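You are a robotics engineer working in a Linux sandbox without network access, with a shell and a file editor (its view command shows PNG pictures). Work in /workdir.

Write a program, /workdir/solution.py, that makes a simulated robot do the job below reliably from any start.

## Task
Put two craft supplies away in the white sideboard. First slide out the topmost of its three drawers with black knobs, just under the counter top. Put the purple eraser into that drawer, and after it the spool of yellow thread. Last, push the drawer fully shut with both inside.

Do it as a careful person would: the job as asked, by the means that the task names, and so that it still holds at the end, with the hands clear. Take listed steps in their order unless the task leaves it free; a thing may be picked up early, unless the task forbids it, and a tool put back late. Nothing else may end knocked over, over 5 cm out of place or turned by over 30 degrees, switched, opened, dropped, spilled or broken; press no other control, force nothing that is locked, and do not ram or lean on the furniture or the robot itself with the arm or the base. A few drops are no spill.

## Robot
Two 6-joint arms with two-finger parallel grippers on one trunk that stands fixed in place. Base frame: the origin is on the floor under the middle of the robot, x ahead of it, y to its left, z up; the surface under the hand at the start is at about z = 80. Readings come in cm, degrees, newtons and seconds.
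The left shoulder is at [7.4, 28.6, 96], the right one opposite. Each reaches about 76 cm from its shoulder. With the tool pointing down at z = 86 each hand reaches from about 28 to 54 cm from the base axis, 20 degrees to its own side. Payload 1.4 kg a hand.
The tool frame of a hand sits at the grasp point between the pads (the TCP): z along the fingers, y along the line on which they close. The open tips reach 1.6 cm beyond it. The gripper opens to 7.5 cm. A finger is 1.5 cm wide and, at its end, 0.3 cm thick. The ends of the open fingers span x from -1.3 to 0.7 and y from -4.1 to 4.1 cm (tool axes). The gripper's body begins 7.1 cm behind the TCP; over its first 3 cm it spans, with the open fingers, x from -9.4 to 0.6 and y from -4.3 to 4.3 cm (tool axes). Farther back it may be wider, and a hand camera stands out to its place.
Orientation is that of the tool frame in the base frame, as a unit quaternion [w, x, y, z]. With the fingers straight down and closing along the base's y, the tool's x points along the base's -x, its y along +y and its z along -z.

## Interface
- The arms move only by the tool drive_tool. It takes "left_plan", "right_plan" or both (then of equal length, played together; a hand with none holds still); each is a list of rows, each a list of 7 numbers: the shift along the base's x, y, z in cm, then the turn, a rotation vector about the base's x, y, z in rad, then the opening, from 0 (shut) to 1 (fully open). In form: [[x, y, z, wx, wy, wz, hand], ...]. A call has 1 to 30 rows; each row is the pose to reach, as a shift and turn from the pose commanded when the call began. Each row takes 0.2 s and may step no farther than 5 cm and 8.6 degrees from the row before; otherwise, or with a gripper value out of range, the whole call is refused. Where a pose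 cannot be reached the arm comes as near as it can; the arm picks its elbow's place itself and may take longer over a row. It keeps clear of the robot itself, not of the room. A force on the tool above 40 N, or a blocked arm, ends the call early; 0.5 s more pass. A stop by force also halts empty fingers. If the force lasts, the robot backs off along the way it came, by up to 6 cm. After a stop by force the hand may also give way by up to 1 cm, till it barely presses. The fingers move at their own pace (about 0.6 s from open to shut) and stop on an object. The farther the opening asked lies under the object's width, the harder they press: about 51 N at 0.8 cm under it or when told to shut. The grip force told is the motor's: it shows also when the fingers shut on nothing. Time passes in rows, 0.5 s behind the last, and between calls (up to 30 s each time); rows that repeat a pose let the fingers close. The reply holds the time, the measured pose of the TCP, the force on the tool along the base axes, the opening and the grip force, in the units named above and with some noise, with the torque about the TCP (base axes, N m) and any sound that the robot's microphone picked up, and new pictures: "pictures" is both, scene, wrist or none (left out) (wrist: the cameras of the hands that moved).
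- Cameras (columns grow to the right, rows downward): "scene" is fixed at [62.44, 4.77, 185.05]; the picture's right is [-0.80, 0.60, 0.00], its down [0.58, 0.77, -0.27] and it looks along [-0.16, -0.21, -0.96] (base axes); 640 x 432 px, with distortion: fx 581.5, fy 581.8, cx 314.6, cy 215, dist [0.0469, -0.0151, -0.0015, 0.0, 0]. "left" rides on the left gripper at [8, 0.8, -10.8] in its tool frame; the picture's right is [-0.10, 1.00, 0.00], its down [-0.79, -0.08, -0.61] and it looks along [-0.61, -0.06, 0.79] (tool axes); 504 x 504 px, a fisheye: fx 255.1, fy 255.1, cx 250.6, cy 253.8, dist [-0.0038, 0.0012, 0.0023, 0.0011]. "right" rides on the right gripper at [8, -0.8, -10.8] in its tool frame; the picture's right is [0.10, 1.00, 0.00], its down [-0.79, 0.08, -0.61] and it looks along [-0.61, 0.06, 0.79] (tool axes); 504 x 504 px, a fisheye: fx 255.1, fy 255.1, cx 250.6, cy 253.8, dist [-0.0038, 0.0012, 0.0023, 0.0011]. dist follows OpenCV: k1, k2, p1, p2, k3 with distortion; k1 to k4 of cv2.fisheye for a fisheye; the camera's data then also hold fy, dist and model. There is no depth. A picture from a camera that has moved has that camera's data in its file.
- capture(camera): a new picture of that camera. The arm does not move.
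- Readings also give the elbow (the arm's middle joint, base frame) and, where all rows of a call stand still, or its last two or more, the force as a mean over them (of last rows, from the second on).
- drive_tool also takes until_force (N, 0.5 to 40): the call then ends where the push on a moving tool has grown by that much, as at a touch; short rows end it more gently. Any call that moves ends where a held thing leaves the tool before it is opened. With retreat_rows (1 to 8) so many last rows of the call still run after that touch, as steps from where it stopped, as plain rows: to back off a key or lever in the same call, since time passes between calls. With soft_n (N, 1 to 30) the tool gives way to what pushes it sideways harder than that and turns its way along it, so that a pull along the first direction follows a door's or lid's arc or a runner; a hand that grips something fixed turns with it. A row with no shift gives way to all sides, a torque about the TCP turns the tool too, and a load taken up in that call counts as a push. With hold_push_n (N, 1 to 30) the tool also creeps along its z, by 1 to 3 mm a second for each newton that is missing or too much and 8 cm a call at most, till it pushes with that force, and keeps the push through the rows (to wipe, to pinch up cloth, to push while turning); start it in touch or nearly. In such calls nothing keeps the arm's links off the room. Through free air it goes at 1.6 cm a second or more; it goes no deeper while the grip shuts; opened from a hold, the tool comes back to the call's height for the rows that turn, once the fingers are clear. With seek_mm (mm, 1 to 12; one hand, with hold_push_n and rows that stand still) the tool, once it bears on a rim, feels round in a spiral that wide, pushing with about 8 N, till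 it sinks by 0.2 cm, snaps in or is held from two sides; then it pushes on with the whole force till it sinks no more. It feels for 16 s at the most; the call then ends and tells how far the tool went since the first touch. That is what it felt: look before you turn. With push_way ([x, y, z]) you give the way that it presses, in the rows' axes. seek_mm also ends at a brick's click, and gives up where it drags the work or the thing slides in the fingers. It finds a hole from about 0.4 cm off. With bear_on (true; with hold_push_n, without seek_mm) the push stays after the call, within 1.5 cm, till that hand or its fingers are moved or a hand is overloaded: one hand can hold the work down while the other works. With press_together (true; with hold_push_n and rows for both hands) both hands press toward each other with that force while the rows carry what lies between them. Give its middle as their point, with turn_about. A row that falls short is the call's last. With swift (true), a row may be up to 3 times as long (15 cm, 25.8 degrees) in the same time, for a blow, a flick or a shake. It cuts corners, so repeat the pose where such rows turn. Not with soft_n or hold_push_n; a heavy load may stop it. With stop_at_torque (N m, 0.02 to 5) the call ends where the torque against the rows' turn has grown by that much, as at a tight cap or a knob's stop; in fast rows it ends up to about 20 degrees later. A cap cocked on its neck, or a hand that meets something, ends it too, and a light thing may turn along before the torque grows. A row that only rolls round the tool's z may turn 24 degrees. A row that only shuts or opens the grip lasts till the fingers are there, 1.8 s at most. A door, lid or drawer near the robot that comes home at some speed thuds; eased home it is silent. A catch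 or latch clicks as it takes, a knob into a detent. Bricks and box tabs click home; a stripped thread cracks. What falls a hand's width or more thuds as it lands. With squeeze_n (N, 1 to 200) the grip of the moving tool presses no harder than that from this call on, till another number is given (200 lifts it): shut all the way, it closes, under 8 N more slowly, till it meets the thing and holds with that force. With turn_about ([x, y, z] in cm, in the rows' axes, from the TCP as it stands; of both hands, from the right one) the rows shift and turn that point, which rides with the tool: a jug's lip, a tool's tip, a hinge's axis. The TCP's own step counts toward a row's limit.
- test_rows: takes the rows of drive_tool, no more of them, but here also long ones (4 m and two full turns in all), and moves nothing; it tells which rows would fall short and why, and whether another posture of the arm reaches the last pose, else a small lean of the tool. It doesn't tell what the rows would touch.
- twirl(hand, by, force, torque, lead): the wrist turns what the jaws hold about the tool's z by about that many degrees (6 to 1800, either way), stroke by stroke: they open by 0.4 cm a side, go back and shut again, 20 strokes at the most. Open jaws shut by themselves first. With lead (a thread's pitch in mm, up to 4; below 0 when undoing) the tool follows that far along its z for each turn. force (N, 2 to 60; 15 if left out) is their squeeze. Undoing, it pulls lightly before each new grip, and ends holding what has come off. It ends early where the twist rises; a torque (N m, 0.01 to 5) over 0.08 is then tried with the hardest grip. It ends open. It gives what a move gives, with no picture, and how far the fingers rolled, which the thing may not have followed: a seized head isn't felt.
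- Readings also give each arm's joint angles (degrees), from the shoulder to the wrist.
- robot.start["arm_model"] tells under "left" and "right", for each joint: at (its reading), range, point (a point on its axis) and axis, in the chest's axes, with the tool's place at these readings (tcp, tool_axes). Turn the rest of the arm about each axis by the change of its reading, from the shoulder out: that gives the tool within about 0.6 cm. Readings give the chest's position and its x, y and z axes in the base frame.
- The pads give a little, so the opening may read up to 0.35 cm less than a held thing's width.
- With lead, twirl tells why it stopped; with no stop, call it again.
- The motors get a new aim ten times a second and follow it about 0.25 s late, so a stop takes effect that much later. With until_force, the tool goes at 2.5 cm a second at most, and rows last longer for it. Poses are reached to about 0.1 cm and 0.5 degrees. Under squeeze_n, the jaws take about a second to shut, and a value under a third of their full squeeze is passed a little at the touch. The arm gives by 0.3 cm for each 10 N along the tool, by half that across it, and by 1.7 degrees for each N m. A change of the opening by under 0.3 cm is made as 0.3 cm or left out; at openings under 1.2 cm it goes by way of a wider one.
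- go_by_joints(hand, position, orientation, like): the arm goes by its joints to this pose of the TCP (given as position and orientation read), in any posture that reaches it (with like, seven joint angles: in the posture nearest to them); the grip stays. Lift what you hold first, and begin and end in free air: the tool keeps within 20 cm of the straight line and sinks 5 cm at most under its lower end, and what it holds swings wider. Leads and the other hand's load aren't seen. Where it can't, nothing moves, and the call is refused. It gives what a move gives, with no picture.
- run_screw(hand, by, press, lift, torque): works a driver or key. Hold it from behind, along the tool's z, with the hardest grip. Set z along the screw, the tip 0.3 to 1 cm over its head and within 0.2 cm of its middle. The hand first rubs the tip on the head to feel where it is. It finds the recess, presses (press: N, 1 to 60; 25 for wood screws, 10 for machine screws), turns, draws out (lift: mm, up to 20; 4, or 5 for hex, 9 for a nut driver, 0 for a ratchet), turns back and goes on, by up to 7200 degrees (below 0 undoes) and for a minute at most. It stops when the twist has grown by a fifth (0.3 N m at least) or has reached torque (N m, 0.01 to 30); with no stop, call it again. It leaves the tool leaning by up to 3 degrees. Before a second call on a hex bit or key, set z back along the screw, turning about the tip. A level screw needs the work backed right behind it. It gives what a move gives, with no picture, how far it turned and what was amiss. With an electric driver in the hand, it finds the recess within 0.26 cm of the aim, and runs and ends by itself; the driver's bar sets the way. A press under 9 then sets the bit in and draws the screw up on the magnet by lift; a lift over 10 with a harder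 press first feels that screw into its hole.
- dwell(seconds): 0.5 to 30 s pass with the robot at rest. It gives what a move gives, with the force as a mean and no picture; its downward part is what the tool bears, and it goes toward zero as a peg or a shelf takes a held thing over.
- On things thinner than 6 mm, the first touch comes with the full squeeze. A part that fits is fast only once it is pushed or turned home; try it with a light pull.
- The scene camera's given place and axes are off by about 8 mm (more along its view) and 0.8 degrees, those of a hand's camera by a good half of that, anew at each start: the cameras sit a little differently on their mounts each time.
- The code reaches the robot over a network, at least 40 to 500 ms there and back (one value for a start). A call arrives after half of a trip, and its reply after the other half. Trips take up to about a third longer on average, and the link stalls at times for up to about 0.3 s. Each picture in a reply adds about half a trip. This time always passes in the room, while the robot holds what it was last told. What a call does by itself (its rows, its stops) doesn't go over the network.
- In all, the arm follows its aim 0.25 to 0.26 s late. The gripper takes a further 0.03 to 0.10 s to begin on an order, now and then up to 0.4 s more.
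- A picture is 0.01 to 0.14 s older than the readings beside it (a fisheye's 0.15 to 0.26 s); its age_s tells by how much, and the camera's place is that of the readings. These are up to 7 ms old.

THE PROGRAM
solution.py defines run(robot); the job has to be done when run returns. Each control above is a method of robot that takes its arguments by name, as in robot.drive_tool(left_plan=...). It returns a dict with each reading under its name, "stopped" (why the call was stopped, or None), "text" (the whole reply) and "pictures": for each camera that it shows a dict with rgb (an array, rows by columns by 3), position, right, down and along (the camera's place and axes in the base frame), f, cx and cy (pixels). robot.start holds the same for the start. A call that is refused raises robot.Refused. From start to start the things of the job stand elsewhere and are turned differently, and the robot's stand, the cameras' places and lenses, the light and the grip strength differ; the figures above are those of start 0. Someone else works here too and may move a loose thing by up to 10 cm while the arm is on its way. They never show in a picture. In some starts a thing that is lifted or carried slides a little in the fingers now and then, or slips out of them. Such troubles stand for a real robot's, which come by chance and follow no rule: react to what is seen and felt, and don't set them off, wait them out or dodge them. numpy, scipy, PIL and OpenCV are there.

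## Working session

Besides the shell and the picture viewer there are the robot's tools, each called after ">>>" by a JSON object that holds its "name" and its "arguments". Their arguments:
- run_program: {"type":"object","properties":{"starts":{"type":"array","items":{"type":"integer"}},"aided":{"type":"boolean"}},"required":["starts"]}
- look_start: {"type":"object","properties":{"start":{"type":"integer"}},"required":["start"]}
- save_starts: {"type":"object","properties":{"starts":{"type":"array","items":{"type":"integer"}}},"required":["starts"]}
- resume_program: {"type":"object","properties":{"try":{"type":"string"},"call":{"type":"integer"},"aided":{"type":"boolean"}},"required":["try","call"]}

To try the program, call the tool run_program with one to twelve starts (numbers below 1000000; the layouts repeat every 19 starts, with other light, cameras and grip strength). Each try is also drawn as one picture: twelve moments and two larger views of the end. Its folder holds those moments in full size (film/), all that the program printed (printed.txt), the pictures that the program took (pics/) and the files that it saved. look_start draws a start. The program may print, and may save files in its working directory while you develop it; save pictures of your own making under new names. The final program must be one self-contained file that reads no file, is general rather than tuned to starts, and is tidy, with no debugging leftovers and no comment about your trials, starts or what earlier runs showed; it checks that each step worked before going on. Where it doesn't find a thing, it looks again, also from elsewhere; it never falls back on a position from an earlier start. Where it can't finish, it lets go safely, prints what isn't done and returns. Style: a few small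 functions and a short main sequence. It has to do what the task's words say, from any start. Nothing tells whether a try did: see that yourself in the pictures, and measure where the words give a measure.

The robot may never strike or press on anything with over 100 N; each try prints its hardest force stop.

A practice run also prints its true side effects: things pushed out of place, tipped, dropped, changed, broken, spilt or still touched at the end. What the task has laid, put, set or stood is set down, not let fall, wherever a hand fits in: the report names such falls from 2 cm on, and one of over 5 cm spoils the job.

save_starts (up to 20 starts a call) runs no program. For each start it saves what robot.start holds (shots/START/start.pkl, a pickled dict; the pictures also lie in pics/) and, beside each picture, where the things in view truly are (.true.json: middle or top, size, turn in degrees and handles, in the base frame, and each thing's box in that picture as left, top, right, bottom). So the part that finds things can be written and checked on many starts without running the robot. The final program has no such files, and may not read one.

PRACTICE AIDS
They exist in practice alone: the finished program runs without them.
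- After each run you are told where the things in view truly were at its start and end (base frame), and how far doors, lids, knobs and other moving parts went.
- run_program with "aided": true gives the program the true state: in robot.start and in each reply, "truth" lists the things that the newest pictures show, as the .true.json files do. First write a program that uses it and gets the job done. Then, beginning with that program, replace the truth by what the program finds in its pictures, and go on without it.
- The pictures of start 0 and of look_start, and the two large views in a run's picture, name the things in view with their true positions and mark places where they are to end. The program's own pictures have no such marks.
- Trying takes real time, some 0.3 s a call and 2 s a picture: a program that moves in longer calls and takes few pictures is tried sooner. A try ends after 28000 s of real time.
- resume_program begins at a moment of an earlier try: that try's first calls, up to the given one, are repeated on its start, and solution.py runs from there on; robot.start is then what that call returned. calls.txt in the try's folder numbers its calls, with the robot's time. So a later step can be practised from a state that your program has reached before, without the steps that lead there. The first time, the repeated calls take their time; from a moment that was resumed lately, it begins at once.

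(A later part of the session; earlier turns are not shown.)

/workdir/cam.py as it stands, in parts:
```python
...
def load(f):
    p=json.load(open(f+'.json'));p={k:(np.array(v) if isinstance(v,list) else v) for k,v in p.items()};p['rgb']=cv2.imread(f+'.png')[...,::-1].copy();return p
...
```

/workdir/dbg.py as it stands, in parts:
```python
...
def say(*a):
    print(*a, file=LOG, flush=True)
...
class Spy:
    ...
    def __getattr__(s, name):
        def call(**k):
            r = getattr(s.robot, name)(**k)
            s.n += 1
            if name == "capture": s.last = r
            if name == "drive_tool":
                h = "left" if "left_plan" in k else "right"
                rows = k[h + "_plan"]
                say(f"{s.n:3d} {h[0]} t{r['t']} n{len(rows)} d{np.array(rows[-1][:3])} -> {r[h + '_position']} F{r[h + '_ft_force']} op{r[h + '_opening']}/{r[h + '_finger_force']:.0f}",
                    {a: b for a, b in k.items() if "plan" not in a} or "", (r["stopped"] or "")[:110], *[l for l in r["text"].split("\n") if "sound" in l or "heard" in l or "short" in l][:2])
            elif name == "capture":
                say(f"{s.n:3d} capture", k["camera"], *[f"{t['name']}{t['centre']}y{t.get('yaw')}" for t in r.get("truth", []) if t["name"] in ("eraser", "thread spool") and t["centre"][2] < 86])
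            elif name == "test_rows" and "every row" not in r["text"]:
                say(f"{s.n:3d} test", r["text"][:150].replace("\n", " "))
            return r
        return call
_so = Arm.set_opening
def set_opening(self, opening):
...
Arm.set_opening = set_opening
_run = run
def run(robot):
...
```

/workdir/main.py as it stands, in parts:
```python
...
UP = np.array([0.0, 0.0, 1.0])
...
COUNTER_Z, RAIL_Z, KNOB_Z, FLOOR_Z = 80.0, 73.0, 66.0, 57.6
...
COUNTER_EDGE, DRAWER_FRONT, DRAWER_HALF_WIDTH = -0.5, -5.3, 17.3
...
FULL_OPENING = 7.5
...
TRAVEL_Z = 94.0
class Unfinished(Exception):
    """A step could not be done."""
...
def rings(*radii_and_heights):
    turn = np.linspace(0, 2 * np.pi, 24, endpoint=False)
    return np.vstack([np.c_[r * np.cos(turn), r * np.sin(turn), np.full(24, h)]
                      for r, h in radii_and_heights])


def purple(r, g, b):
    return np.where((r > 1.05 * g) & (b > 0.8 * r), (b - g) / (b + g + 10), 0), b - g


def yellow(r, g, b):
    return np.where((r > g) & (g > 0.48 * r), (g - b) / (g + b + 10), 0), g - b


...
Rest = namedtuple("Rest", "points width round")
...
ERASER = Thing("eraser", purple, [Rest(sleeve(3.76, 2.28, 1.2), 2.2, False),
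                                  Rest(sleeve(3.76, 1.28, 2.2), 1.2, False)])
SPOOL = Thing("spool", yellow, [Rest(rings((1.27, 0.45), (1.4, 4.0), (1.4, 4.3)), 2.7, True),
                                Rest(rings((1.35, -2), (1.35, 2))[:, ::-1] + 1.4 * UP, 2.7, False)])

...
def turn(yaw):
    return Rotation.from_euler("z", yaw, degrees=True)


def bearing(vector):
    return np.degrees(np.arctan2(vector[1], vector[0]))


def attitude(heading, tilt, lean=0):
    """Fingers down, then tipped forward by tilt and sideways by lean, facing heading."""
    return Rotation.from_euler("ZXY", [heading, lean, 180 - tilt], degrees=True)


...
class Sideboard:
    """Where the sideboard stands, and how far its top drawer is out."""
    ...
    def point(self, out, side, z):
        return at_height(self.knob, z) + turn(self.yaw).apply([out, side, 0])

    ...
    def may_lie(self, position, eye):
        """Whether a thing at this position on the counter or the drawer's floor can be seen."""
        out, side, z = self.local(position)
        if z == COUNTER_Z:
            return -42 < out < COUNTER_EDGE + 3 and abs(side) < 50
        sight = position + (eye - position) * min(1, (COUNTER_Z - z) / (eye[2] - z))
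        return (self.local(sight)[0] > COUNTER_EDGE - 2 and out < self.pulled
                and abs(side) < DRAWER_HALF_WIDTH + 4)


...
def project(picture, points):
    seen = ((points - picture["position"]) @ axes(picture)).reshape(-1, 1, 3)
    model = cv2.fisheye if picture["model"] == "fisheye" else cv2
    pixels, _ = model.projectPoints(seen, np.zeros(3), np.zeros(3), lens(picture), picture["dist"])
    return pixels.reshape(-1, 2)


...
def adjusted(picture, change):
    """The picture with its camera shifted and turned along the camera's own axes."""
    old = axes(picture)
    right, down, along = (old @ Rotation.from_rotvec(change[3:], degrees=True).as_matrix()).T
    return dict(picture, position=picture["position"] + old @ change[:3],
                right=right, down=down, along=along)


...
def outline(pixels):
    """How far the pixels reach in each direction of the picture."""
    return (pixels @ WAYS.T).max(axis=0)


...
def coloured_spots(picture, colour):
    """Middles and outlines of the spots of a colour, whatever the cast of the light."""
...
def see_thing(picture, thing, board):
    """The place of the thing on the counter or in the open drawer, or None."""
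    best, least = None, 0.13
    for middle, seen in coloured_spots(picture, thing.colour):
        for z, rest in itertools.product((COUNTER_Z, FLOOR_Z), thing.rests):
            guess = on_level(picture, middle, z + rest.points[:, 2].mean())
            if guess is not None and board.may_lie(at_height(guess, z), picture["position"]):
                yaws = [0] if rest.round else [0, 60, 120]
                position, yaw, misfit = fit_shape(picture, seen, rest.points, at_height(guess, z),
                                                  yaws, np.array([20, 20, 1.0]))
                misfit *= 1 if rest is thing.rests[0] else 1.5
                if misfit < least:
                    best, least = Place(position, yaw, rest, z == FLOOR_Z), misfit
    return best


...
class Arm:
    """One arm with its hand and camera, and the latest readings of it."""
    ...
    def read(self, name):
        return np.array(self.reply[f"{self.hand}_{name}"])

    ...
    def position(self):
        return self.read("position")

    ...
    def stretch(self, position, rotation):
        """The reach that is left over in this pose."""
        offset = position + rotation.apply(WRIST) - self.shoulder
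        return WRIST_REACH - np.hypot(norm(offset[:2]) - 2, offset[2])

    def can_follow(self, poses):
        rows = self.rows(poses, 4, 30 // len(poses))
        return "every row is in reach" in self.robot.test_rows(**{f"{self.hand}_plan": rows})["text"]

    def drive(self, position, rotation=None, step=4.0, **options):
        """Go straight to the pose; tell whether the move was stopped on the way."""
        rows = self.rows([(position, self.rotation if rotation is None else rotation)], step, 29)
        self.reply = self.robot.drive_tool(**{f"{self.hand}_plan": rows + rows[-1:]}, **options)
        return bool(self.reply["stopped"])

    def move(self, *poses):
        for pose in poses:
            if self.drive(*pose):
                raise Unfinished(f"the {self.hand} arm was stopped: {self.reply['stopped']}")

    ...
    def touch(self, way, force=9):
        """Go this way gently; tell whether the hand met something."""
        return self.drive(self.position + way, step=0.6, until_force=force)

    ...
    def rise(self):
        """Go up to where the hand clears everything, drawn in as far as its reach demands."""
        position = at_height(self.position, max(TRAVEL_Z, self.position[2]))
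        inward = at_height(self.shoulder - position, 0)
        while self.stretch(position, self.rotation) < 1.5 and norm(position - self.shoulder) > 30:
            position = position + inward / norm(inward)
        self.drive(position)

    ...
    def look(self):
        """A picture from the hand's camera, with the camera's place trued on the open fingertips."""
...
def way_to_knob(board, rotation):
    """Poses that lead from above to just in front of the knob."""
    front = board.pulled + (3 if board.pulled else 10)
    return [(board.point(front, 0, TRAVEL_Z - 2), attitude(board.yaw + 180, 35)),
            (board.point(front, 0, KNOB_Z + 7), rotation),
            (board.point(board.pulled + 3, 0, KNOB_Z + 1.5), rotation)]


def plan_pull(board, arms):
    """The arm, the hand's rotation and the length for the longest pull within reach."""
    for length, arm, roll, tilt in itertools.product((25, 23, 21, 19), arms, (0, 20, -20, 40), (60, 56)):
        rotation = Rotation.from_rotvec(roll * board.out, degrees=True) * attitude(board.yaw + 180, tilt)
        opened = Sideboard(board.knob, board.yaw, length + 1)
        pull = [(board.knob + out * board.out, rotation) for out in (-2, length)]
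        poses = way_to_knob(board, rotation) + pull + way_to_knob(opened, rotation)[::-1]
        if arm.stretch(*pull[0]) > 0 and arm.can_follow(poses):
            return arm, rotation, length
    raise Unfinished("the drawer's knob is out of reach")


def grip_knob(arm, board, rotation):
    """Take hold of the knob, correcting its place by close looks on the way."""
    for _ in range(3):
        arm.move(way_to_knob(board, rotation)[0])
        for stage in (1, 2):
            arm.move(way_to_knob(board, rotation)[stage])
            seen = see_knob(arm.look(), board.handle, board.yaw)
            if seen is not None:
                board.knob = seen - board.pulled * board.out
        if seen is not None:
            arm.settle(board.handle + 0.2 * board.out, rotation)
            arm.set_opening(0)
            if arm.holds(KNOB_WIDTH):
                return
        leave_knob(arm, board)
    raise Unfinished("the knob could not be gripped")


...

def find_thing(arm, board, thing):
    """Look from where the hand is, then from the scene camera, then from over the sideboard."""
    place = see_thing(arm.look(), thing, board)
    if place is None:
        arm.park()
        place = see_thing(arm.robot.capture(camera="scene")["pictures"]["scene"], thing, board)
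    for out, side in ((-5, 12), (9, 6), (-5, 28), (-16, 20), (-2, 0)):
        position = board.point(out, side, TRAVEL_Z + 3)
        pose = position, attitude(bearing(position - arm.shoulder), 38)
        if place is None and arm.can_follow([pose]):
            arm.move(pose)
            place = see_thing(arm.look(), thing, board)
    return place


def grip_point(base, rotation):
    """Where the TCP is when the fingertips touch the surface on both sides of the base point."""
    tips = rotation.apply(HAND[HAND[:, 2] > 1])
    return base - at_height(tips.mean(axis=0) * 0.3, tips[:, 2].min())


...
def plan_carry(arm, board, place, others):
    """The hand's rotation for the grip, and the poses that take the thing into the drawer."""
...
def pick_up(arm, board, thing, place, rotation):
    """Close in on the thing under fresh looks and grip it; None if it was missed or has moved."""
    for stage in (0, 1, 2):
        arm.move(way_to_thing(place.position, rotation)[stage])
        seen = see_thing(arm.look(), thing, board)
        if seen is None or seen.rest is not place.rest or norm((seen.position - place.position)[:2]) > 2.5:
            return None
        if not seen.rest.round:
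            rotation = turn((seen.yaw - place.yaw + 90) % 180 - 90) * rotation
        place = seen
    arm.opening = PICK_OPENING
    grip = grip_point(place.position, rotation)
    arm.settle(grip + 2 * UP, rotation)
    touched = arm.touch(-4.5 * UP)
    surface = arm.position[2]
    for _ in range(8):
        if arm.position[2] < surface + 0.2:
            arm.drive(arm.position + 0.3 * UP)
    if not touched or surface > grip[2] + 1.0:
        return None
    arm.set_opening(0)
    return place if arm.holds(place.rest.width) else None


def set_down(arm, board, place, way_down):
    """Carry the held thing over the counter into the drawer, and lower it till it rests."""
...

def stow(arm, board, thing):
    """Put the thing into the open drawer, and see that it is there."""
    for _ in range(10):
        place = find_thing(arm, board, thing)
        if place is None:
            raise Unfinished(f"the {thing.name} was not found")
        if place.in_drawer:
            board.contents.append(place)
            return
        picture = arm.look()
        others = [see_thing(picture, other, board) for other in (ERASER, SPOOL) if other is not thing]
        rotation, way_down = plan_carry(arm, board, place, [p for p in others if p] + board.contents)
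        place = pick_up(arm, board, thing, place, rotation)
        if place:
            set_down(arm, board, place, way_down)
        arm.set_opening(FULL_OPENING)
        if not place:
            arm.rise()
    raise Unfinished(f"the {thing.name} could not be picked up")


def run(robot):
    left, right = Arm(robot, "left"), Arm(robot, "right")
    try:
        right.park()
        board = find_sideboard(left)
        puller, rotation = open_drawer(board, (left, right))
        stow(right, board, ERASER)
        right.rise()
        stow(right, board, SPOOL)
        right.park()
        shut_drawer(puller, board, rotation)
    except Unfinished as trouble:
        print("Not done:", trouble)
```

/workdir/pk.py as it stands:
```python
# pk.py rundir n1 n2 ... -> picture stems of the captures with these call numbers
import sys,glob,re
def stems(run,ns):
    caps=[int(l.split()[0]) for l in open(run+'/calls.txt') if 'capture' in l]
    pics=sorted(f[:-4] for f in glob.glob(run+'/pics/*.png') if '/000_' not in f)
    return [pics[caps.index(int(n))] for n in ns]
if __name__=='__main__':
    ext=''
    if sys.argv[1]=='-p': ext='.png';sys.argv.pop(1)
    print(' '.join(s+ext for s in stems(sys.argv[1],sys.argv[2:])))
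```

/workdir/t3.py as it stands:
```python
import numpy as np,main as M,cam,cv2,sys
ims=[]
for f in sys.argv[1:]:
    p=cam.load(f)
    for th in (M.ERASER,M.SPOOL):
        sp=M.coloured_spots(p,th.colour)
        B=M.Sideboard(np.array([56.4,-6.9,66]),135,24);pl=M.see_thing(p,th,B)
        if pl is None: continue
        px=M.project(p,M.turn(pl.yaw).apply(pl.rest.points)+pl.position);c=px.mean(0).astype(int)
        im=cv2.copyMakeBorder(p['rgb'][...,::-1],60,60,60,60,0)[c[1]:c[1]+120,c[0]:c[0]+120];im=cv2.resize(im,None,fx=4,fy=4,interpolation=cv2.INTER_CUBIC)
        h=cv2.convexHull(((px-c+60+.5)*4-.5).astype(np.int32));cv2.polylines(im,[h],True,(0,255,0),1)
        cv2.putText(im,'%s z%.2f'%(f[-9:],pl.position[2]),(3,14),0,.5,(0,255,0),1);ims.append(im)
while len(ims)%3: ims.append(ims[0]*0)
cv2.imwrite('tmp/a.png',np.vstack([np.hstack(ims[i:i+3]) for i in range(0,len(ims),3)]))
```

View /workdir/tmp/a.png

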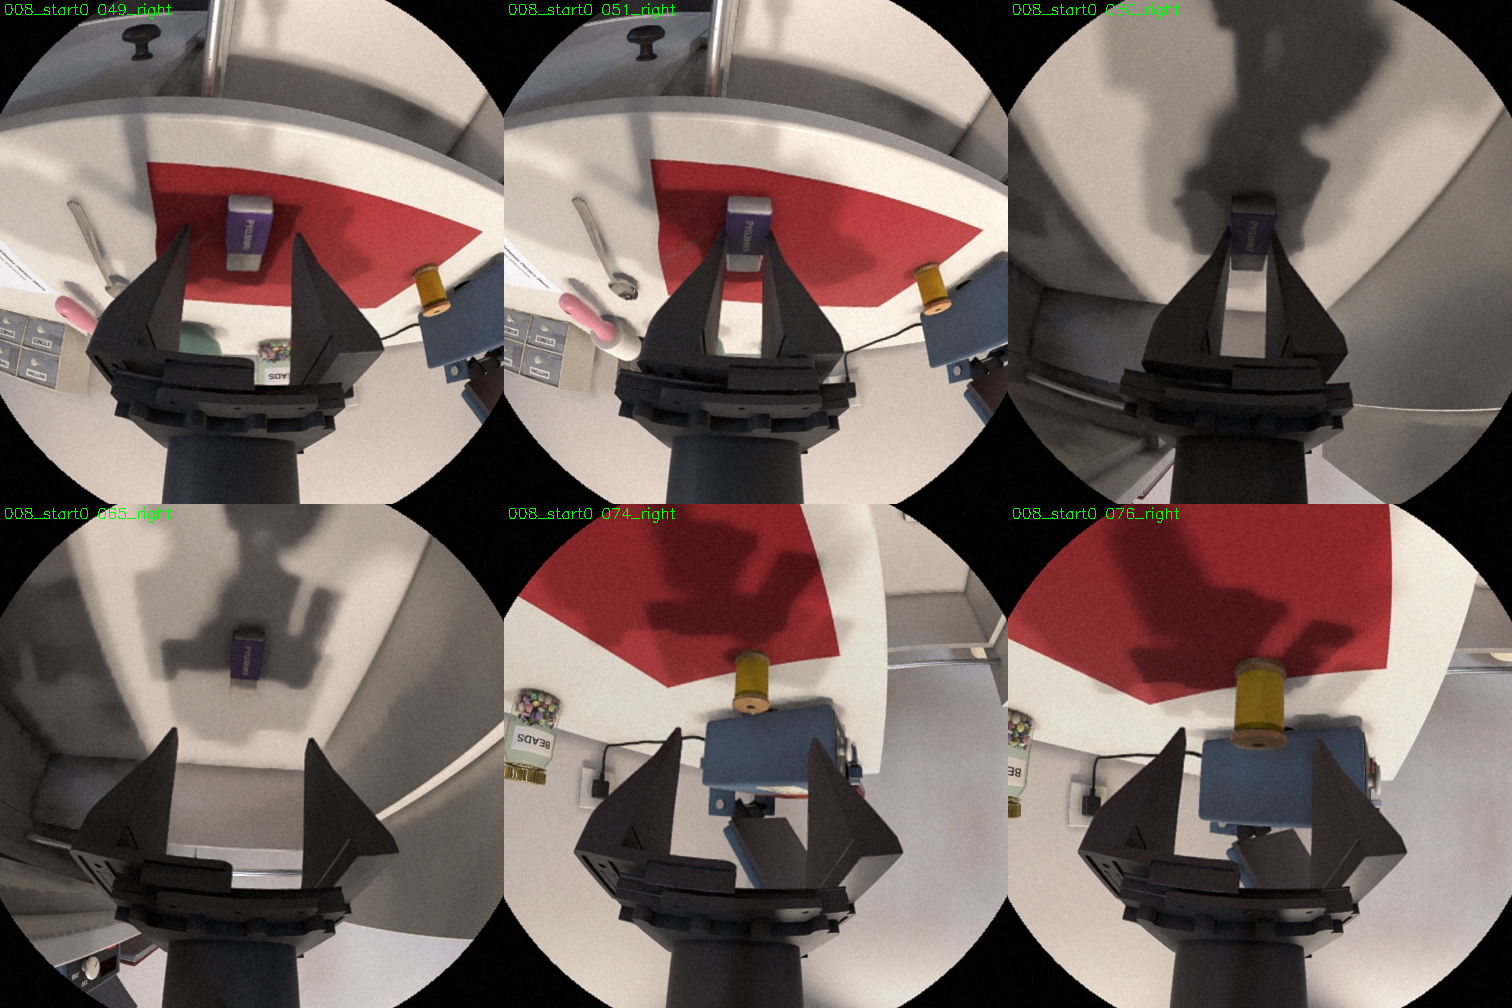

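View /workdir/tmp/b.png

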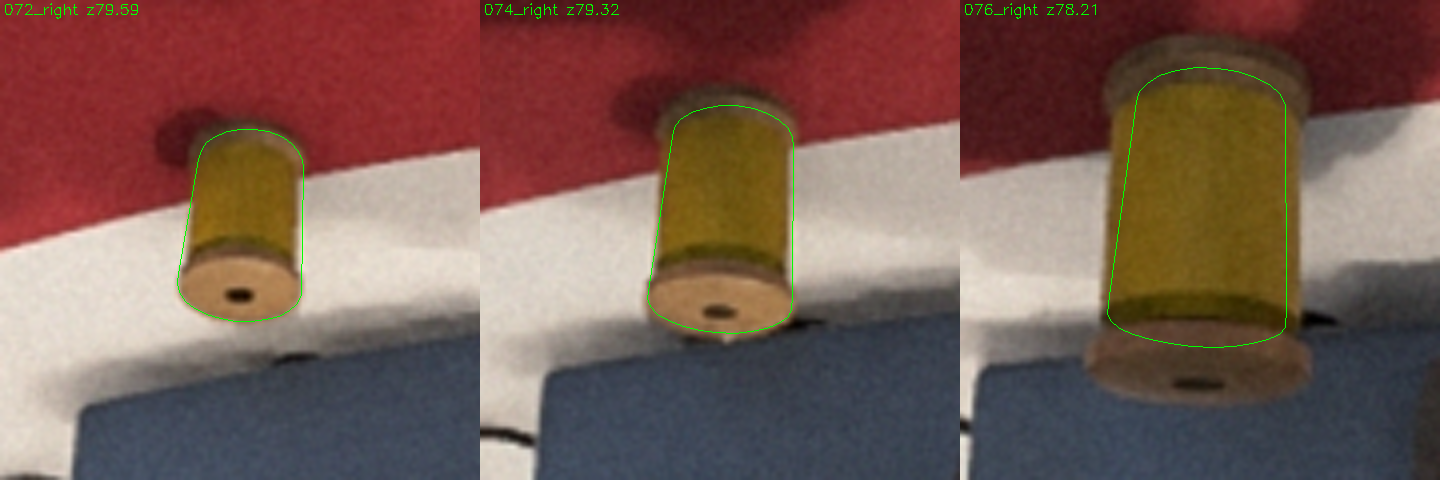

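```bash
cd /workdir && python3 - <<'E'
s=open('main.py').read()
s=s.replace("(g - b) / (g + b + 10), 0), g - b","(g - 1.5 * b) / (g + b + 10), 0), g - b")
s=s.replace('''def purple(r, g, b):''','''def thread(radius, bottom, top, flange):
    """The thread that shows under an upright spool's top flange, for an eye that looks along x."""
    base, overhang = rings((radius, bottom)), np.sqrt(flange ** 2 - radius ** 2)
    return np.vstack([base[base[:, 0] < 0.01], [-overhang, radius, top], [-overhang, -radius, top]])


def purple(r, g, b):''')
s=s.replace("Rest(rings((1.27, 0.45), (1.4, 4.0), (1.4, 4.3)), 2.7, True)","Rest(thread(1.2, 0.35, 3.95, 1.4), 2.7, True)").replace("rings((1.35, -2), (1.35, 2))","rings((1.2, -1.7), (1.2, 1.7))")
s=s.replace('yaws = [0] if rest.round else','yaws = [bearing(guess - picture["position"])] if rest.round else')
s=s.replace("return -42 < out < COUNTER_EDGE + 3 and abs(side) < 50","return -35 < out < COUNTER_EDGE + 3 and abs(side) < 42")
open('main.py','w').write(s)
E
cat > t4.py <<'E'
import numpy as np,main as M,cam,cv2,sys,glob,pk
from scipy.optimize import least_squares
np.set_printoptions(precision=2,suppress=True,linewidth=200)
B=M.Sideboard(np.array([56.4,-6.9,66]),135,24)
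for f in pk.stems('runs/008_start0',[32,34,56,60,62,64,74,78,80,82]):
    p=M.adjusted(cam.load(f),np.array([ 0.47,-0.39,0.37,0.08,0.1,0.2]));o=f[-13:]+' cam z%.1f '%p['position'][2]
    th=M.SPOOL
    pl=M.see_thing(p,th,B)
    if pl is None: print(o);continue
    c=M.project(p,pl.position[None]+[0,0,1])[0];seen=min(M.coloured_spots(p,th.colour),key=lambda s:np.linalg.norm(s[0]-c))[1]
    s=least_squares(lambda v:M.outline(M.project(p,M.turn(pl.yaw).apply(M.thread(v[2],.35,v[3],1.4))+[v[0],v[1],80.05]))-seen,[*pl.position[:2],1.2,3.9],bounds=([-99,-99,.5,2],[99,99,1.39,6]))
    print(o,pl.position,pl.rest.round,f' | {s.x} rms {np.sqrt(2*s.cost/24):.2f}')
E
python3 t4.py;python3 t3.py $(python3 pk.py runs/008_start0 60 62 64)
```

```text
ics/037_right cam z101.8  [ 64.26 -14.7   79.49] True  | [ 63.57 -14.69   1.13   3.95] rms 0.67
ics/039_right cam z97.0  [ 65.01 -14.73  78.95] True  | [ 63.41 -14.79   1.08   3.84] rms 0.78
ics/067_right cam z100.2  [ 66.79 -14.84  79.57] True  | [ 66.18 -14.74   1.15   3.91] rms 0.64
ics/072_right cam z96.5  [ 66.22 -14.82  78.69] True  | [ 64.77 -15.21   1.1    3.73] rms 0.66
ics/074_right cam z91.6  [ 66.74 -14.41  78.69] True  | [ 64.93 -14.93   1.1    3.58] rms 1.07
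ics/076_right cam z87.1  [ 66.95 -13.93  78.95] True  | [ 65.29 -14.45   1.09   3.42] rms 1.04
ics/088_right cam z95.6  [ 66.38 -14.83  78.82] True  | [ 65.31 -15.07   1.16   3.59] rms 0.99
ics/093_right cam z95.5  [ 66.43 -14.77  78.73] True  | [ 64.88 -15.19   1.09   3.74] rms 0.89
ics/095_right cam z92.0  [ 66.7  -14.5   78.94] True  | [ 65.33 -14.88   1.14   3.59] rms 0.71
ics/097_right cam z87.0  [ 67.21 -14.04  78.91] True  | [ 65.41 -14.6    1.08   3.39] rms 1.20
```

View /workdir/tmp/a.png

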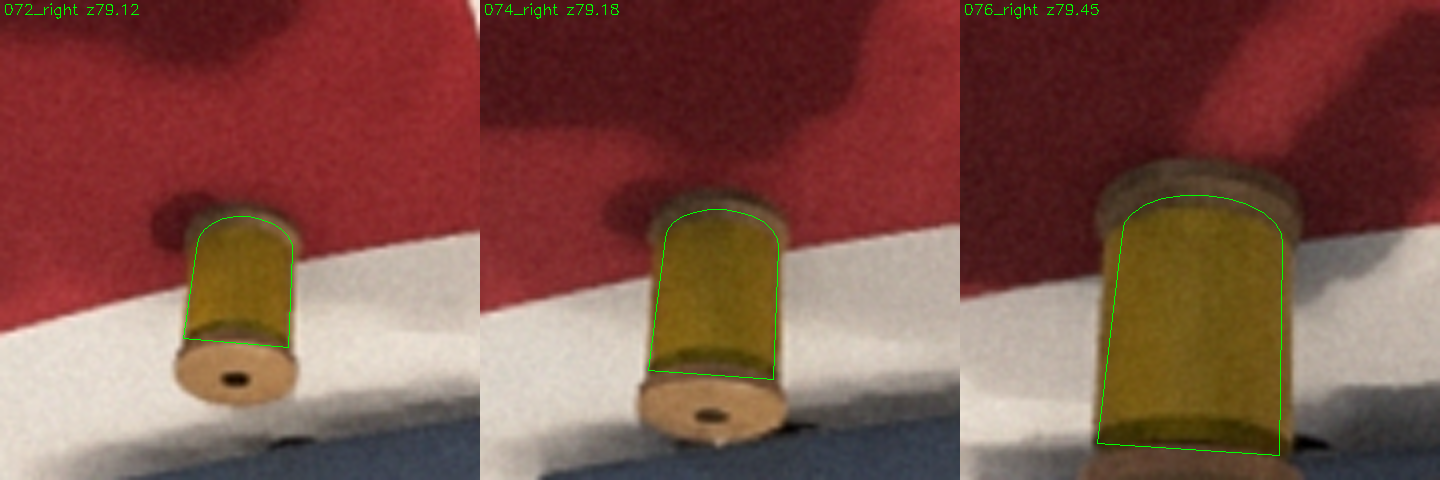

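```bash
cd /workdir && cat > t4.py <<'E'
import numpy as np,main as M,cam,cv2,sys,glob,pk
from scipy.optimize import least_squares
np.set_printoptions(precision=2,suppress=True,linewidth=200)
B=M.Sideboard(np.array([56.4,-6.9,66]),135,24)
for f in pk.stems('runs/008_start0',[60,62,64,78,80,82]):
    p=M.adjusted(cam.load(f),np.array([ 0.47,-0.39,0.37,0.08,0.1,0.2]));o=f[-13:]+' cam z%.1f '%p['position'][2]
    th=M.SPOOL
    pl=M.see_thing(p,th,B)
    c=M.project(p,pl.position[None]+[0,0,1])[0];seen=min(M.coloured_spots(p,th.colour),key=lambda s:np.linalg.norm(s[0]-c))[1]
    for fl in (1.4,1.25):
      s=least_squares(lambda v:M.outline(M.project(p,M.turn(pl.yaw).apply(M.thread(1.2,.45,v[3],fl))+v[:3]))-seen,[*pl.position,3.9])
      o+=f' | {s.x} rms {np.sqrt(2*s.cost/24):.2f}'
    print(o)
E
python3 t4.py; python3 - <<'E'
import cv2,numpy as np,sys
sys.path.insert(0,'/workdir')
im=cv2.imread('/workdir/runs/008_start0/pics/076_right.png')[...,::-1].astype(int)
print([tuple(im[y,250:258].mean(0).round().astype(int).tolist()) for y in range(152,248,3)])
print([tuple(im[200:206,x].mean(0).round().astype(int).tolist()) for x in list(range(227,238))+list(range(276,286))])
E
```

```text
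ics/072_right cam z96.5  | [ 66.33 -14.78  78.54   3.97] rms 0.63 | [ 66.1  -14.85  78.77   3.65] rms 0.59
ics/074_right cam z91.6  | [ 66.38 -14.51  78.91   3.87] rms 1.03 | [ 66.14 -14.58  79.11   3.62] rms 0.97
ics/076_right cam z87.1  | [ 66.3  -14.13  79.35   3.72] rms 0.96 | [ 66.07 -14.2   79.51   3.52] rms 0.83
ics/093_right cam z95.5  | [ 66.63 -14.72  78.5    4.02] rms 0.86 | [ 66.38 -14.79  78.73   3.72] rms 0.81
ics/095_right cam z92.0  | [ 66.13 -14.66  79.35   3.8 ] rms 0.68 | [ 65.89 -14.72  79.55   3.54] rms 0.62
ics/097_right cam z87.0  | [ 66.58 -14.24  79.27   3.74] rms 1.10 | [ 66.34 -14.31  79.44   3.54] rms 0.96
[(87, 34, 31), (71, 51, 39), (85, 64, 47), (87, 67, 47), (83, 64, 38), (105, 82, 26), (109, 85, 21), (104, 80, 19), (104, 79, 19), (106, 83, 20), (108, 84, 20), (110, 84, 23), (111, 86, 23), (109, 86, 24), (109, 86, 22), (109, 85, 22), (109, 84, 21), (108, 83, 22), (111, 87, 25), (111, 87, 24), (111, 87, 23), (109, 86, 24), (86, 68, 11), (72, 58, 7), (50, 34, 6), (88, 61, 44), (90, 63, 46), (73, 55, 37), (70, 54, 37), (62, 48, 36), (58, 47, 34), (86, 73, 69)]
[(148, 126, 99), (112, 86, 44), (110, 81, 28), (108, 81, 20), (111, 83, 18), (114, 86, 19), (116, 88, 20), (115, 87, 17), (115, 86, 17), (116, 88, 18), (116, 87, 17), (172, 153, 132), (186, 171, 159), (186, 174, 163), (183, 171, 160), (185, 173, 160), (185, 174, 163), (185, 174, 162), (186, 173, 163), (183, 172, 162), (184, 172, 160)]
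```

```bash
cd /workdir && python3 - <<'E'
s=open('main.py').read()
a=s.index("def thread(");b=s.index("def purple")
s=s[:a]+'''def thread(radius, bottom, top):
    """The thread that shows under an upright spool's top flange, for an eye that looks along x."""
    base = rings((radius, bottom))
    return np.vstack([base[base[:, 0] < 0.01], [-0.35, radius, top], [-0.35, -radius, top]])


'''+s[b:]
s=s.replace("thread(1.2, 0.35, 3.95, 1.4)","thread(1.18, 0.45, 3.52)")
s=s.replace("step=0.6, until_force=force","step=0.35, until_force=force")
a=s.index("def find_thing");b=s.index("def grip_point")
s=s[:a]+'''def views(arm, board):
    """Pictures of the counter and the open drawer, each from another place."""
    for out, side, z in ((-12, 8, COUNTER_Z), (9, 0, FLOOR_Z), (-12, 26, COUNTER_Z), (-22, 12, COUNTER_Z)):
        target = board.point(out, side, TRAVEL_Z)
        heading = bearing(target - arm.shoulder)
        pose = target - turn(heading).apply([14 if z == COUNTER_Z else 8, 0, 0]), attitude(heading, 28)
        if arm.can_follow([pose]):
            arm.rise()
            arm.move(pose)
            yield arm.look()
    arm.park()
    yield arm.robot.capture(camera="scene")["pictures"]["scene"]


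def find_thing(arm, board, thing, pictures):
    """The place of the thing, and the places of the other things that are in its way."""
    for picture in pictures:
        place = see_thing(picture, thing, board)
        if place:
            others = [see_thing(picture, other, board) for other in (ERASER, SPOOL) if other is not thing]
            return place, [other for other in others if other and not other.in_drawer] + board.contents
    raise Unfinished(f"the {thing.name} was not found")


'''+s[b:]
a=s.index("    surface = arm.position[2]\n");b=s.index("    return place if arm.holds")
s=s[:a]+'''    surface = arm.position[2]
    for _ in range(14):
        gap = arm.position[2] - surface
        if not 0.1 < gap < 0.45:
            arm.drive(arm.position + np.sign(0.3 - gap) * 0.2 * UP)
    if not touched or surface > grip[2] + 2:
        return None
    arm.opening = 0
    arm.drive(arm.position - 0.2 * UP)
'''+s[b:]
a=s.index("def stow");b=s.index("def run")
s=s[:a]+'''def stow(arm, board, thing):
    """Put the thing into the open drawer, and see that it is there."""
    pictures = views(arm, board)
    for _ in range(8):
        place, others = find_thing(arm, board, thing, pictures)
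        if place.in_drawer:
            board.contents.append(place)
            return
        rotation, way_down = plan_carry(arm, board, place, others)
        place = pick_up(arm, board, thing, place, rotation)
        if place:
            set_down(arm, board, place, way_down)
        arm.set_opening(FULL_OPENING)
        if not place:
            arm.rise()
        pictures = itertools.chain([arm.look()], views(arm, board))
    raise Unfinished(f"the {thing.name} could not be picked up")


'''+s[b:]
s=s.replace("        right.rise()\n        stow(right, board, SPOOL)","        stow(right, board, SPOOL)")
open('main.py','w').write(s)
d=open('dbg.py').read()
a=d.index("_so = Arm");b=d.index("_run = run")
d=d[:a]+'''_holds = Arm.holds
def holds(self, width):
    if PICS and not getattr(self, "shot", False):
        self.robot.capture(camera=self.hand)
    self.shot = True
    return _holds(self, width)
Arm.holds = holds
_so = Arm.set_opening
def set_opening(self, opening):
    if PICS and 0 < opening < 5:
        self.robot.capture(camera=self.hand)
    self.shot = False
    _so(self, opening)
Arm.set_opening = set_opening
_park = Arm.park
def park(self):
    say("mount", self.hand, self.mount)
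    _park(self)
Arm.park = park
PICS = True
'''+d[b:]
d=d.replace('''(r["stopped"] or "")[:110]''','''"TOUCH" if "changed by as much" in (r["stopped"] or "") else (r["stopped"] or "")[:150]''').replace("f\"{t['name']}{t['centre']}","f\"{t['name'][:2]}{t['centre']}")
open('dbg.py','w').write(d)
E
cat main.py dbg.py > solution.py
```

```text
(no output)
```

>>> {"name": "run_program", "arguments": {"starts": [0], "aided": true}}

```text
start 0: the program ran to its end; ended at 49 s after 41 calls; force stops 0; side effects: none; picture: runs/009_start0/film.png
truly, at the start (base frame, cm): top sideboard drawer middle [70.4, -20.9, 62.7], slid to 0.0 (shut 0.0, open 40.8); eraser middle [50.7, -24.5, 80.6], turned -42.0 degrees; thread spool middle [65.6, -14.5, 82.2], turned -65.0 degrees; heart pattern middle [28.6, -54.1, 80.0], its own corners [[31.1, -36.1, 80.0], [10.8, -57.8, 80.0], [26.2, -72.1, 80.0], [46.5, -50.4, 80.0]], 100% lying open; teaspoon middle [46.7, -35.3, 80.7], turned -45.0 degrees; thread spool middle [44.5, -78.6, 89.2], turned -135.0 degrees; lint roller middle [53.4, -51.3, 82.6], turned -45.0 degrees; button middle [51.8, -71.5, 87.2], turned -135.0 degrees; pot lid middle [51.4, -72.2, 83.0], turned -135.0 degrees; small buttons drawer middle [52.5, -75.0, 88.5], slid to 0.0 (shut 0.0, open 9.0); small thread drawer middle [45.3, -82.2, 88.5], slid to 0.0 (shut 0.0, open 9.0); thread spool middle [43.9, -83.6, 89.2], turned -85.0 degrees; button middle [52.2, -77.5, 87.2], turned -15.0 degrees; trimmings box middle [49.2, -78.8, 86.4], turned -135.0 degrees; small stones drawer middle [52.5, -75.0, 82.2], slid to 0.0 (shut 0.0, open 9.0); small spares drawer middle [45.3, -82.2, 82.2], slid to 0.0 (shut 0.0, open 9.0)
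truly, at the end (base frame, cm): top sideboard drawer middle [53.9, -4.4, 62.7], slid to 23.31 (shut 0.0, open 40.8); eraser middle [50.7, -24.5, 80.6], turned -42.0 degrees; top sideboard drawer inside top [58.6, -9.1, 57.6], turned -135.0 degrees; thread spool middle [65.6, -14.5, 82.2], turned -65.0 degrees; heart pattern middle [28.6, -54.1, 80.0], its own corners [[31.1, -36.1, 80.0], [10.8, -57.8, 80.0], [26.2, -72.1, 80.0], [46.5, -50.4, 80.0]], 100% lying open; teaspoon middle [46.7, -35.3, 80.7], turned -45.0 degrees; lint roller middle [53.4, -51.3, 82.6], turned -45.0 degrees; button middle [51.8, -71.5, 87.2], turned -135.0 degrees; bead bowl middle [63.6, -45.2, 82.6], turned -135.0 degrees; thread spool middle [44.5, -78.6, 89.2], turned -135.0 degrees; red patch middle [58.3, -23.0, 80.0], its own corners [[62.2, -8.4, 80.0], [43.3, -24.8, 80.0], [54.5, -37.6, 80.0], [73.4, -21.2, 80.0]], 100% lying open; pot lid middle [51.4, -72.2, 83.0], turned -135.0 degrees; small buttons drawer middle [52.5, -75.0, 88.5], slid to 0.0 (shut 0.0, open 9.0)
truly, parts that move: top sideboard drawer slides from 0 (shut) to 408 (open) mm: 0 at the start, 0 to 233.1 on the way, 233.1 at the end; small buttons drawer slides from 0 (shut) to 90 (open) mm: 0 at the start, 0 to 0 on the way, 0 at the end; small thread drawer slides from 0 (shut) to 90 (open) mm: 0 at the start, 0 to 0 on the way, 0 at the end; small stones drawer slides from 0 (shut) to 90 (open) mm: 0 at the start, 0 to 0 on the way, 0 at the end; small spares drawer slides from 0 (shut) to 90 (open) mm: 0 at the start, 0 to 0 on the way, 0 at the end; press dial turns from 0 (shut) to 270 (open) degrees: 0 at the start, 0 to 0 on the way, 0 at the end; press power key slides from 0 (shut) to 2 (open) mm: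 -0 at the start, -0 to -0 on the way, -0 at the end; middle sideboard drawer slides from 0 (shut) to 408 (open) mm: 0 at the start, 0 to 0 on the way, 0 at the end
Not done: the eraser was not found
```

```bash
cd /workdir && tail -n +12 runs/009_start0/log.txt | cut -c1-200
```

```text
  9 l t9.2 n6 d[ -0.01  -0.42 -19.48] -> [50.44, -2.32, 73.32] F[2.8, -2.0, -0.8] op7.51/0  
 10 capture left er[50.7, -24.5, 80.6]y-42.0 th[65.6, -14.5, 82.2]y-65.0
   see_knob = [56.74 -8.42 67.27] 0.2s
 11 l t11.1 n4 d[ 4.19 -3.97 -5.82] -> [54.88, -5.97, 67.54] F[-4.6, 3.7, 2.9] op7.51/0  
 12 capture left er[50.7, -24.5, 80.6]y-42.0 th[65.6, -14.5, 82.2]y-65.0
   see_knob = [56.5  -8.33 67.22] 0.1s
 13 l t12.4 n2 d[ 1.48 -2.22 -0.32] -> [56.21, -8.44, 67.28] F[-4.7, 4.5, 3.1] op7.51/0  
 14 l t13.7 n2 d[0. 0. 0.] -> [56.43, -8.23, 67.18] F[-5.6, 3.3, 2.9] op3.37/51  
 15 capture left er[50.7, -24.5, 80.6]y-42.0 th[65.6, -14.5, 82.2]y-65.0
<< grip_knob = None
>> slide_drawer left B([56.5  -8.33 67.22] y134.6 p0.00) 25.0
 16 l t18.9 n22 d[-17.57  17.79   0.  ] -> [39.62, 8.77, 66.94] F[3.6, -5.1, -1.1] op3.37/51 {'soft_n': 6} 
<< slide_drawer = [False,[-16.81  17.    -0.24]]
 17 l t21.8 n2 d[0. 0. 0.] -> [39.9, 8.62, 67.05] F[0.1, -0.7, -0.4] op7.47/0   left hand out of reach, approached as far as the arm can: row 1 (row 1: the arm can't take that pose from this posture; 
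 18 l t23.6 n2 d[-2.32  2.18  0.45] -> [36.18, 11.53, 66.95] F[0.7, -1.9, -0.3] op7.47/0  
 19 l t24.9 n3 d[ 1.4  -0.73  6.05] -> [37.38, 10.96, 73.04] F[0.3, -0.3, -1.9] op7.47/0  
 20 l t26.7 n6 d[ 0.2  -0.16 18.96] -> [37.44, 10.85, 91.38] F[-0.5, 0.9, -2.7] op7.47/0  
mount left [-0.1   0.24  0.27 -0.08  0.02 -0.3 ]
 21 l t27.7 n2 d[0.   0.   2.62] -> [37.53, 10.82, 94.13] F[-0.6, 1.0, -3.0] op7.47/0  
 22 l t30.4 n10 d[-12.53  31.18   5.87] -> [25.01, 41.68, 100.42] F[-4.3, -1.7, -3.4] op7.47/0  
<< open_drawer = [left,R(h-45 t56 l0)]
>> stow right B([56.5  -8.33 67.22] y134.7 p23.91) eraser
 24 r t31.6 n2 d[0. 0. 0.] -> [25.24, -42.26, 99.93] F[2.2, -1.5, 1.1] op7.51/0  
 25 r t33.8 n8 d[20.15 17.82 -5.93] -> [44.76, -24.33, 94.01] F[-4.1, -0.8, -0.5] op7.51/0  
 26 capture right er[50.7, -24.5, 80.6]y-42.0 th[65.6, -14.5, 82.2]y-65.0
   see_thing eraser = None 0.0s
 28 r t35.2 n2 d[0. 0. 0.] -> [44.76, -24.33, 94.01] F[-3.1, -0.5, -1.3] op7.51/0  
 29 r t37.1 n6 d[-1.34 18.11 -0.01] -> [43.69, -5.98, 94.3] F[-3.5, -2.1, -1.1] op7.51/0  
 30 capture right er[50.7, -24.5, 80.6]y-42.0 th[65.6, -14.5, 82.2]y-65.0
   see_thing eraser = None 0.0s
 32 r t38.5 n2 d[0. 0. 0.] -> [43.69, -5.98, 94.3] F[-3.6, -2.6, -0.9] op7.51/0  
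 33 r t41.0 n9 d[-11.13 -27.4   -0.3 ] -> [33.05, -33.63, 93.81] F[2.1, -0.2, 0.6] op7.51/0  
 34 capture right er[50.7, -24.5, 80.6]y-42.0 th[65.6, -14.5, 82.2]y-65.0
   see_thing eraser = None 0.0s
 36 r t43.2 n2 d[0.   0.   0.19] -> [32.76, -33.57, 93.78] F[2.0, 0.8, -0.8] op7.51/0  
 37 r t45.0 n6 d[16.69  1.75  0.22] -> [48.9, -31.71, 94.25] F[-3.9, -0.2, -1.9] op7.51/0  
 38 capture right er[50.7, -24.5, 80.6]y-42.0 th[65.6, -14.5, 82.2]y-65.0
   see_thing eraser = None 0.0s
mount right [ 0.48 -0.4   0.35  0.08  0.11  0.18]
 39 r t46.4 n2 d[0. 0. 0.] -> [48.9, -31.72, 94.25] F[-5.6, -0.5, -1.6] op7.51/0  
 40 r t48.6 n8 d[-23.9  -10.28   5.75] -> [25.73, -42.01, 99.9] F[1.7, -1.3, 0.6] op7.51/0  
 41 capture scene er[50.7, -24.5, 80.6]y-42.0 th[65.6, -14.5, 82.2]y-65.0
   see_thing eraser = None 0.0s
```

```bash
cd /workdir && head -11 runs/009_start0/log.txt | cut -c1-250; python3 - <<'E'
s=open('main.py').read()
s=s.replace("        if z == COUNTER_Z:\n            return -35","        if z > RAIL_Z:\n            return -35")
a=s.index("def plan_pull");b=s.index("def grip_knob")
s=s[:a]+'''def plan_pull(board, arms):
    """The arm and the hand's rotation with the most reach for the pull, and the pull's length."""
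    for reach, arm, roll, tilt in itertools.product((29, 26, 24, 22, 20), arms, (0, 20, -20, 35), (60, 56)):
        rotation = Rotation.from_rotvec(roll * board.out, degrees=True) * attitude(board.yaw + 180, tilt)
        pull = [(board.knob + out * board.out, rotation) for out in (-2, reach)]
        way_off = way_to_knob(Sideboard(board.knob, board.yaw, reach), rotation)[::-1]
        if arm.stretch(*pull[0]) > 0 and arm.can_follow(way_to_knob(board, rotation) + pull + way_off):
            return arm, rotation, min(reach, 26)
    raise Unfinished("the drawer's knob is out of reach")


'''+s[b:]
open('main.py','w').write(s)
d=open('dbg.py').read()
d=d.replace('''*[l for l in r["text"].split("\\n") if "sound" in l or "heard" in l or "short" in l][:2]''','''*[l[:260] for l in r["text"].split("\\n") if "sound" in l or "heard" in l or "short" in l or "reach" in l][:2]''')
open('dbg.py','w').write(d)
E
cat main.py dbg.py > solution.py
```

```text
mount right [0. 0. 0. 0. 0. 0.]
  1 r t1.0 n2 d[0. 0. 0.] -> [22.8, -49.65, 99.9] F[-0.2, 0.7, -0.1] op7.51/0  
  2 r t2.3 n3 d[2.2  7.65 0.1 ] -> [25.31, -42.29, 99.98] F[3.3, -2.8, 2.4] op7.51/0  
  4 l t4.3 n6 d[ 8.03 11.73 -4.01] -> [35.12, 16.48, 95.97] F[4.8, -4.1, 2.4] op7.51/0  
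  5 capture left er[50.7, -24.5, 80.6]y-42.0 th[65.6, -14.5, 82.2]y-65.0
   see_sideboard = B([57.49 -8.78 66.  ] y134.6 p0.00) 0.3s
>> open_drawer B([57.49 -8.78 66.  ] y134.6 p0.00) [left,right]
  6 test left hand would fall short: row 16 (row 16: joint 4 at its end (1 is at the shoulder); short by 0.9 cm and 0.0 degrees; another posture of the arm rea
   plan_pull = [left,R(h-45 t56 l0),25] 0.8s
>> grip_knob left B([57.49 -8.78 66.  ] y134.6 p0.00) R(h-45 t56 l0)
  8 l t7.4 n8 d[ 15.34 -18.15  -3.97] -> [50.47, -1.25, 92.48] F[-5.9, 4.7, -1.3] op7.51/0  
```

>>> {"name": "run_program", "arguments": {"starts": [0], "aided": true}}

```text
start 0: the program ran to its end; ended at 139 s after 97 calls; force stops 1, the hardest at 40 N; side effects: none; picture: runs/010_start0/film.png
truly, at the start (base frame, cm): top sideboard drawer middle [70.4, -20.9, 62.7], slid to 0.0 (shut 0.0, open 40.8); eraser middle [50.7, -24.5, 80.6], turned -42.0 degrees; thread spool middle [65.6, -14.5, 82.2], turned -65.0 degrees; heart pattern middle [28.6, -54.1, 80.0], its own corners [[31.1, -36.1, 80.0], [10.8, -57.8, 80.0], [26.2, -72.1, 80.0], [46.5, -50.4, 80.0]], 100% lying open; teaspoon middle [46.7, -35.3, 80.7], turned -45.0 degrees; thread spool middle [44.5, -78.6, 89.2], turned -135.0 degrees; lint roller middle [53.4, -51.3, 82.6], turned -45.0 degrees; button middle [51.8, -71.5, 87.2], turned -135.0 degrees; pot lid middle [51.4, -72.2, 83.0], turned -135.0 degrees; small buttons drawer middle [52.5, -75.0, 88.5], slid to 0.0 (shut 0.0, open 9.0); small thread drawer middle [45.3, -82.2, 88.5], slid to 0.0 (shut 0.0, open 9.0); thread spool middle [43.9, -83.6, 89.2], turned -85.0 degrees; button middle [52.2, -77.5, 87.2], turned -15.0 degrees; trimmings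 box middle [49.2, -78.8, 86.4], turned -135.0 degrees; small stones drawer middle [52.5, -75.0, 82.2], slid to 0.0 (shut 0.0, open 9.0); small spares drawer middle [45.3, -82.2, 82.2], slid to 0.0 (shut 0.0, open 9.0)
truly, at the end (base frame, cm): top sideboard drawer middle [70.4, -20.9, 62.7], slid to -0.0 (shut 0.0, open 40.8); heart pattern middle [28.6, -54.1, 80.0], its own corners [[31.1, -36.1, 80.0], [10.8, -57.8, 80.0], [26.2, -72.1, 80.0], [46.5, -50.4, 80.0]], 100% lying open; teaspoon middle [46.7, -35.3, 80.7], turned -45.0 degrees; lint roller middle [53.4, -51.3, 82.6], turned -45.0 degrees; button middle [49.0, -74.3, 87.2], turned -95.0 degrees; bead bowl middle [63.6, -45.2, 82.6], turned -135.0 degrees; thread spool middle [44.5, -78.6, 89.2], turned -135.0 degrees; red patch middle [58.3, -23.0, 80.0], its own corners [[62.2, -8.4, 80.0], [43.4, -24.8, 80.0], [54.5, -37.6, 80.0], [73.3, -21.2, 80.0]], 100% lying open; pot lid middle [51.4, -72.2, 83.0], turned -135.0 degrees; small buttons drawer middle [52.5, -75.0, 88.5], slid to 0.0 (shut 0.0, open 9.0)
truly, parts that move: top sideboard drawer slides from 0 (shut) to 408 (open) mm: 0 at the start, 0 to 243.3 on the way, -0 at the end; small buttons drawer slides from 0 (shut) to 90 (open) mm: 0 at the start, 0 to 0 on the way, 0 at the end; small thread drawer slides from 0 (shut) to 90 (open) mm: 0 at the start, 0 to 0 on the way, 0 at the end; small stones drawer slides from 0 (shut) to 90 (open) mm: 0 at the start, 0 to 0 on the way, 0 at the end; small spares drawer slides from 0 (shut) to 90 (open) mm: 0 at the start, 0 to 0 on the way, 0 at the end; press dial turns from 0 (shut) to 270 (open) degrees: 0 at the start, 0 to 0 on the way, 0 at the end; press power key slides from 0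 (shut) to 2 (open) mm: -0 at the start, -0 to -0 on the way, -0 at the end; middle sideboard drawer slides from 0 (shut) to 408 (open) mm: 0 at the start, 0 to 0 on the way, 0 at the end
```

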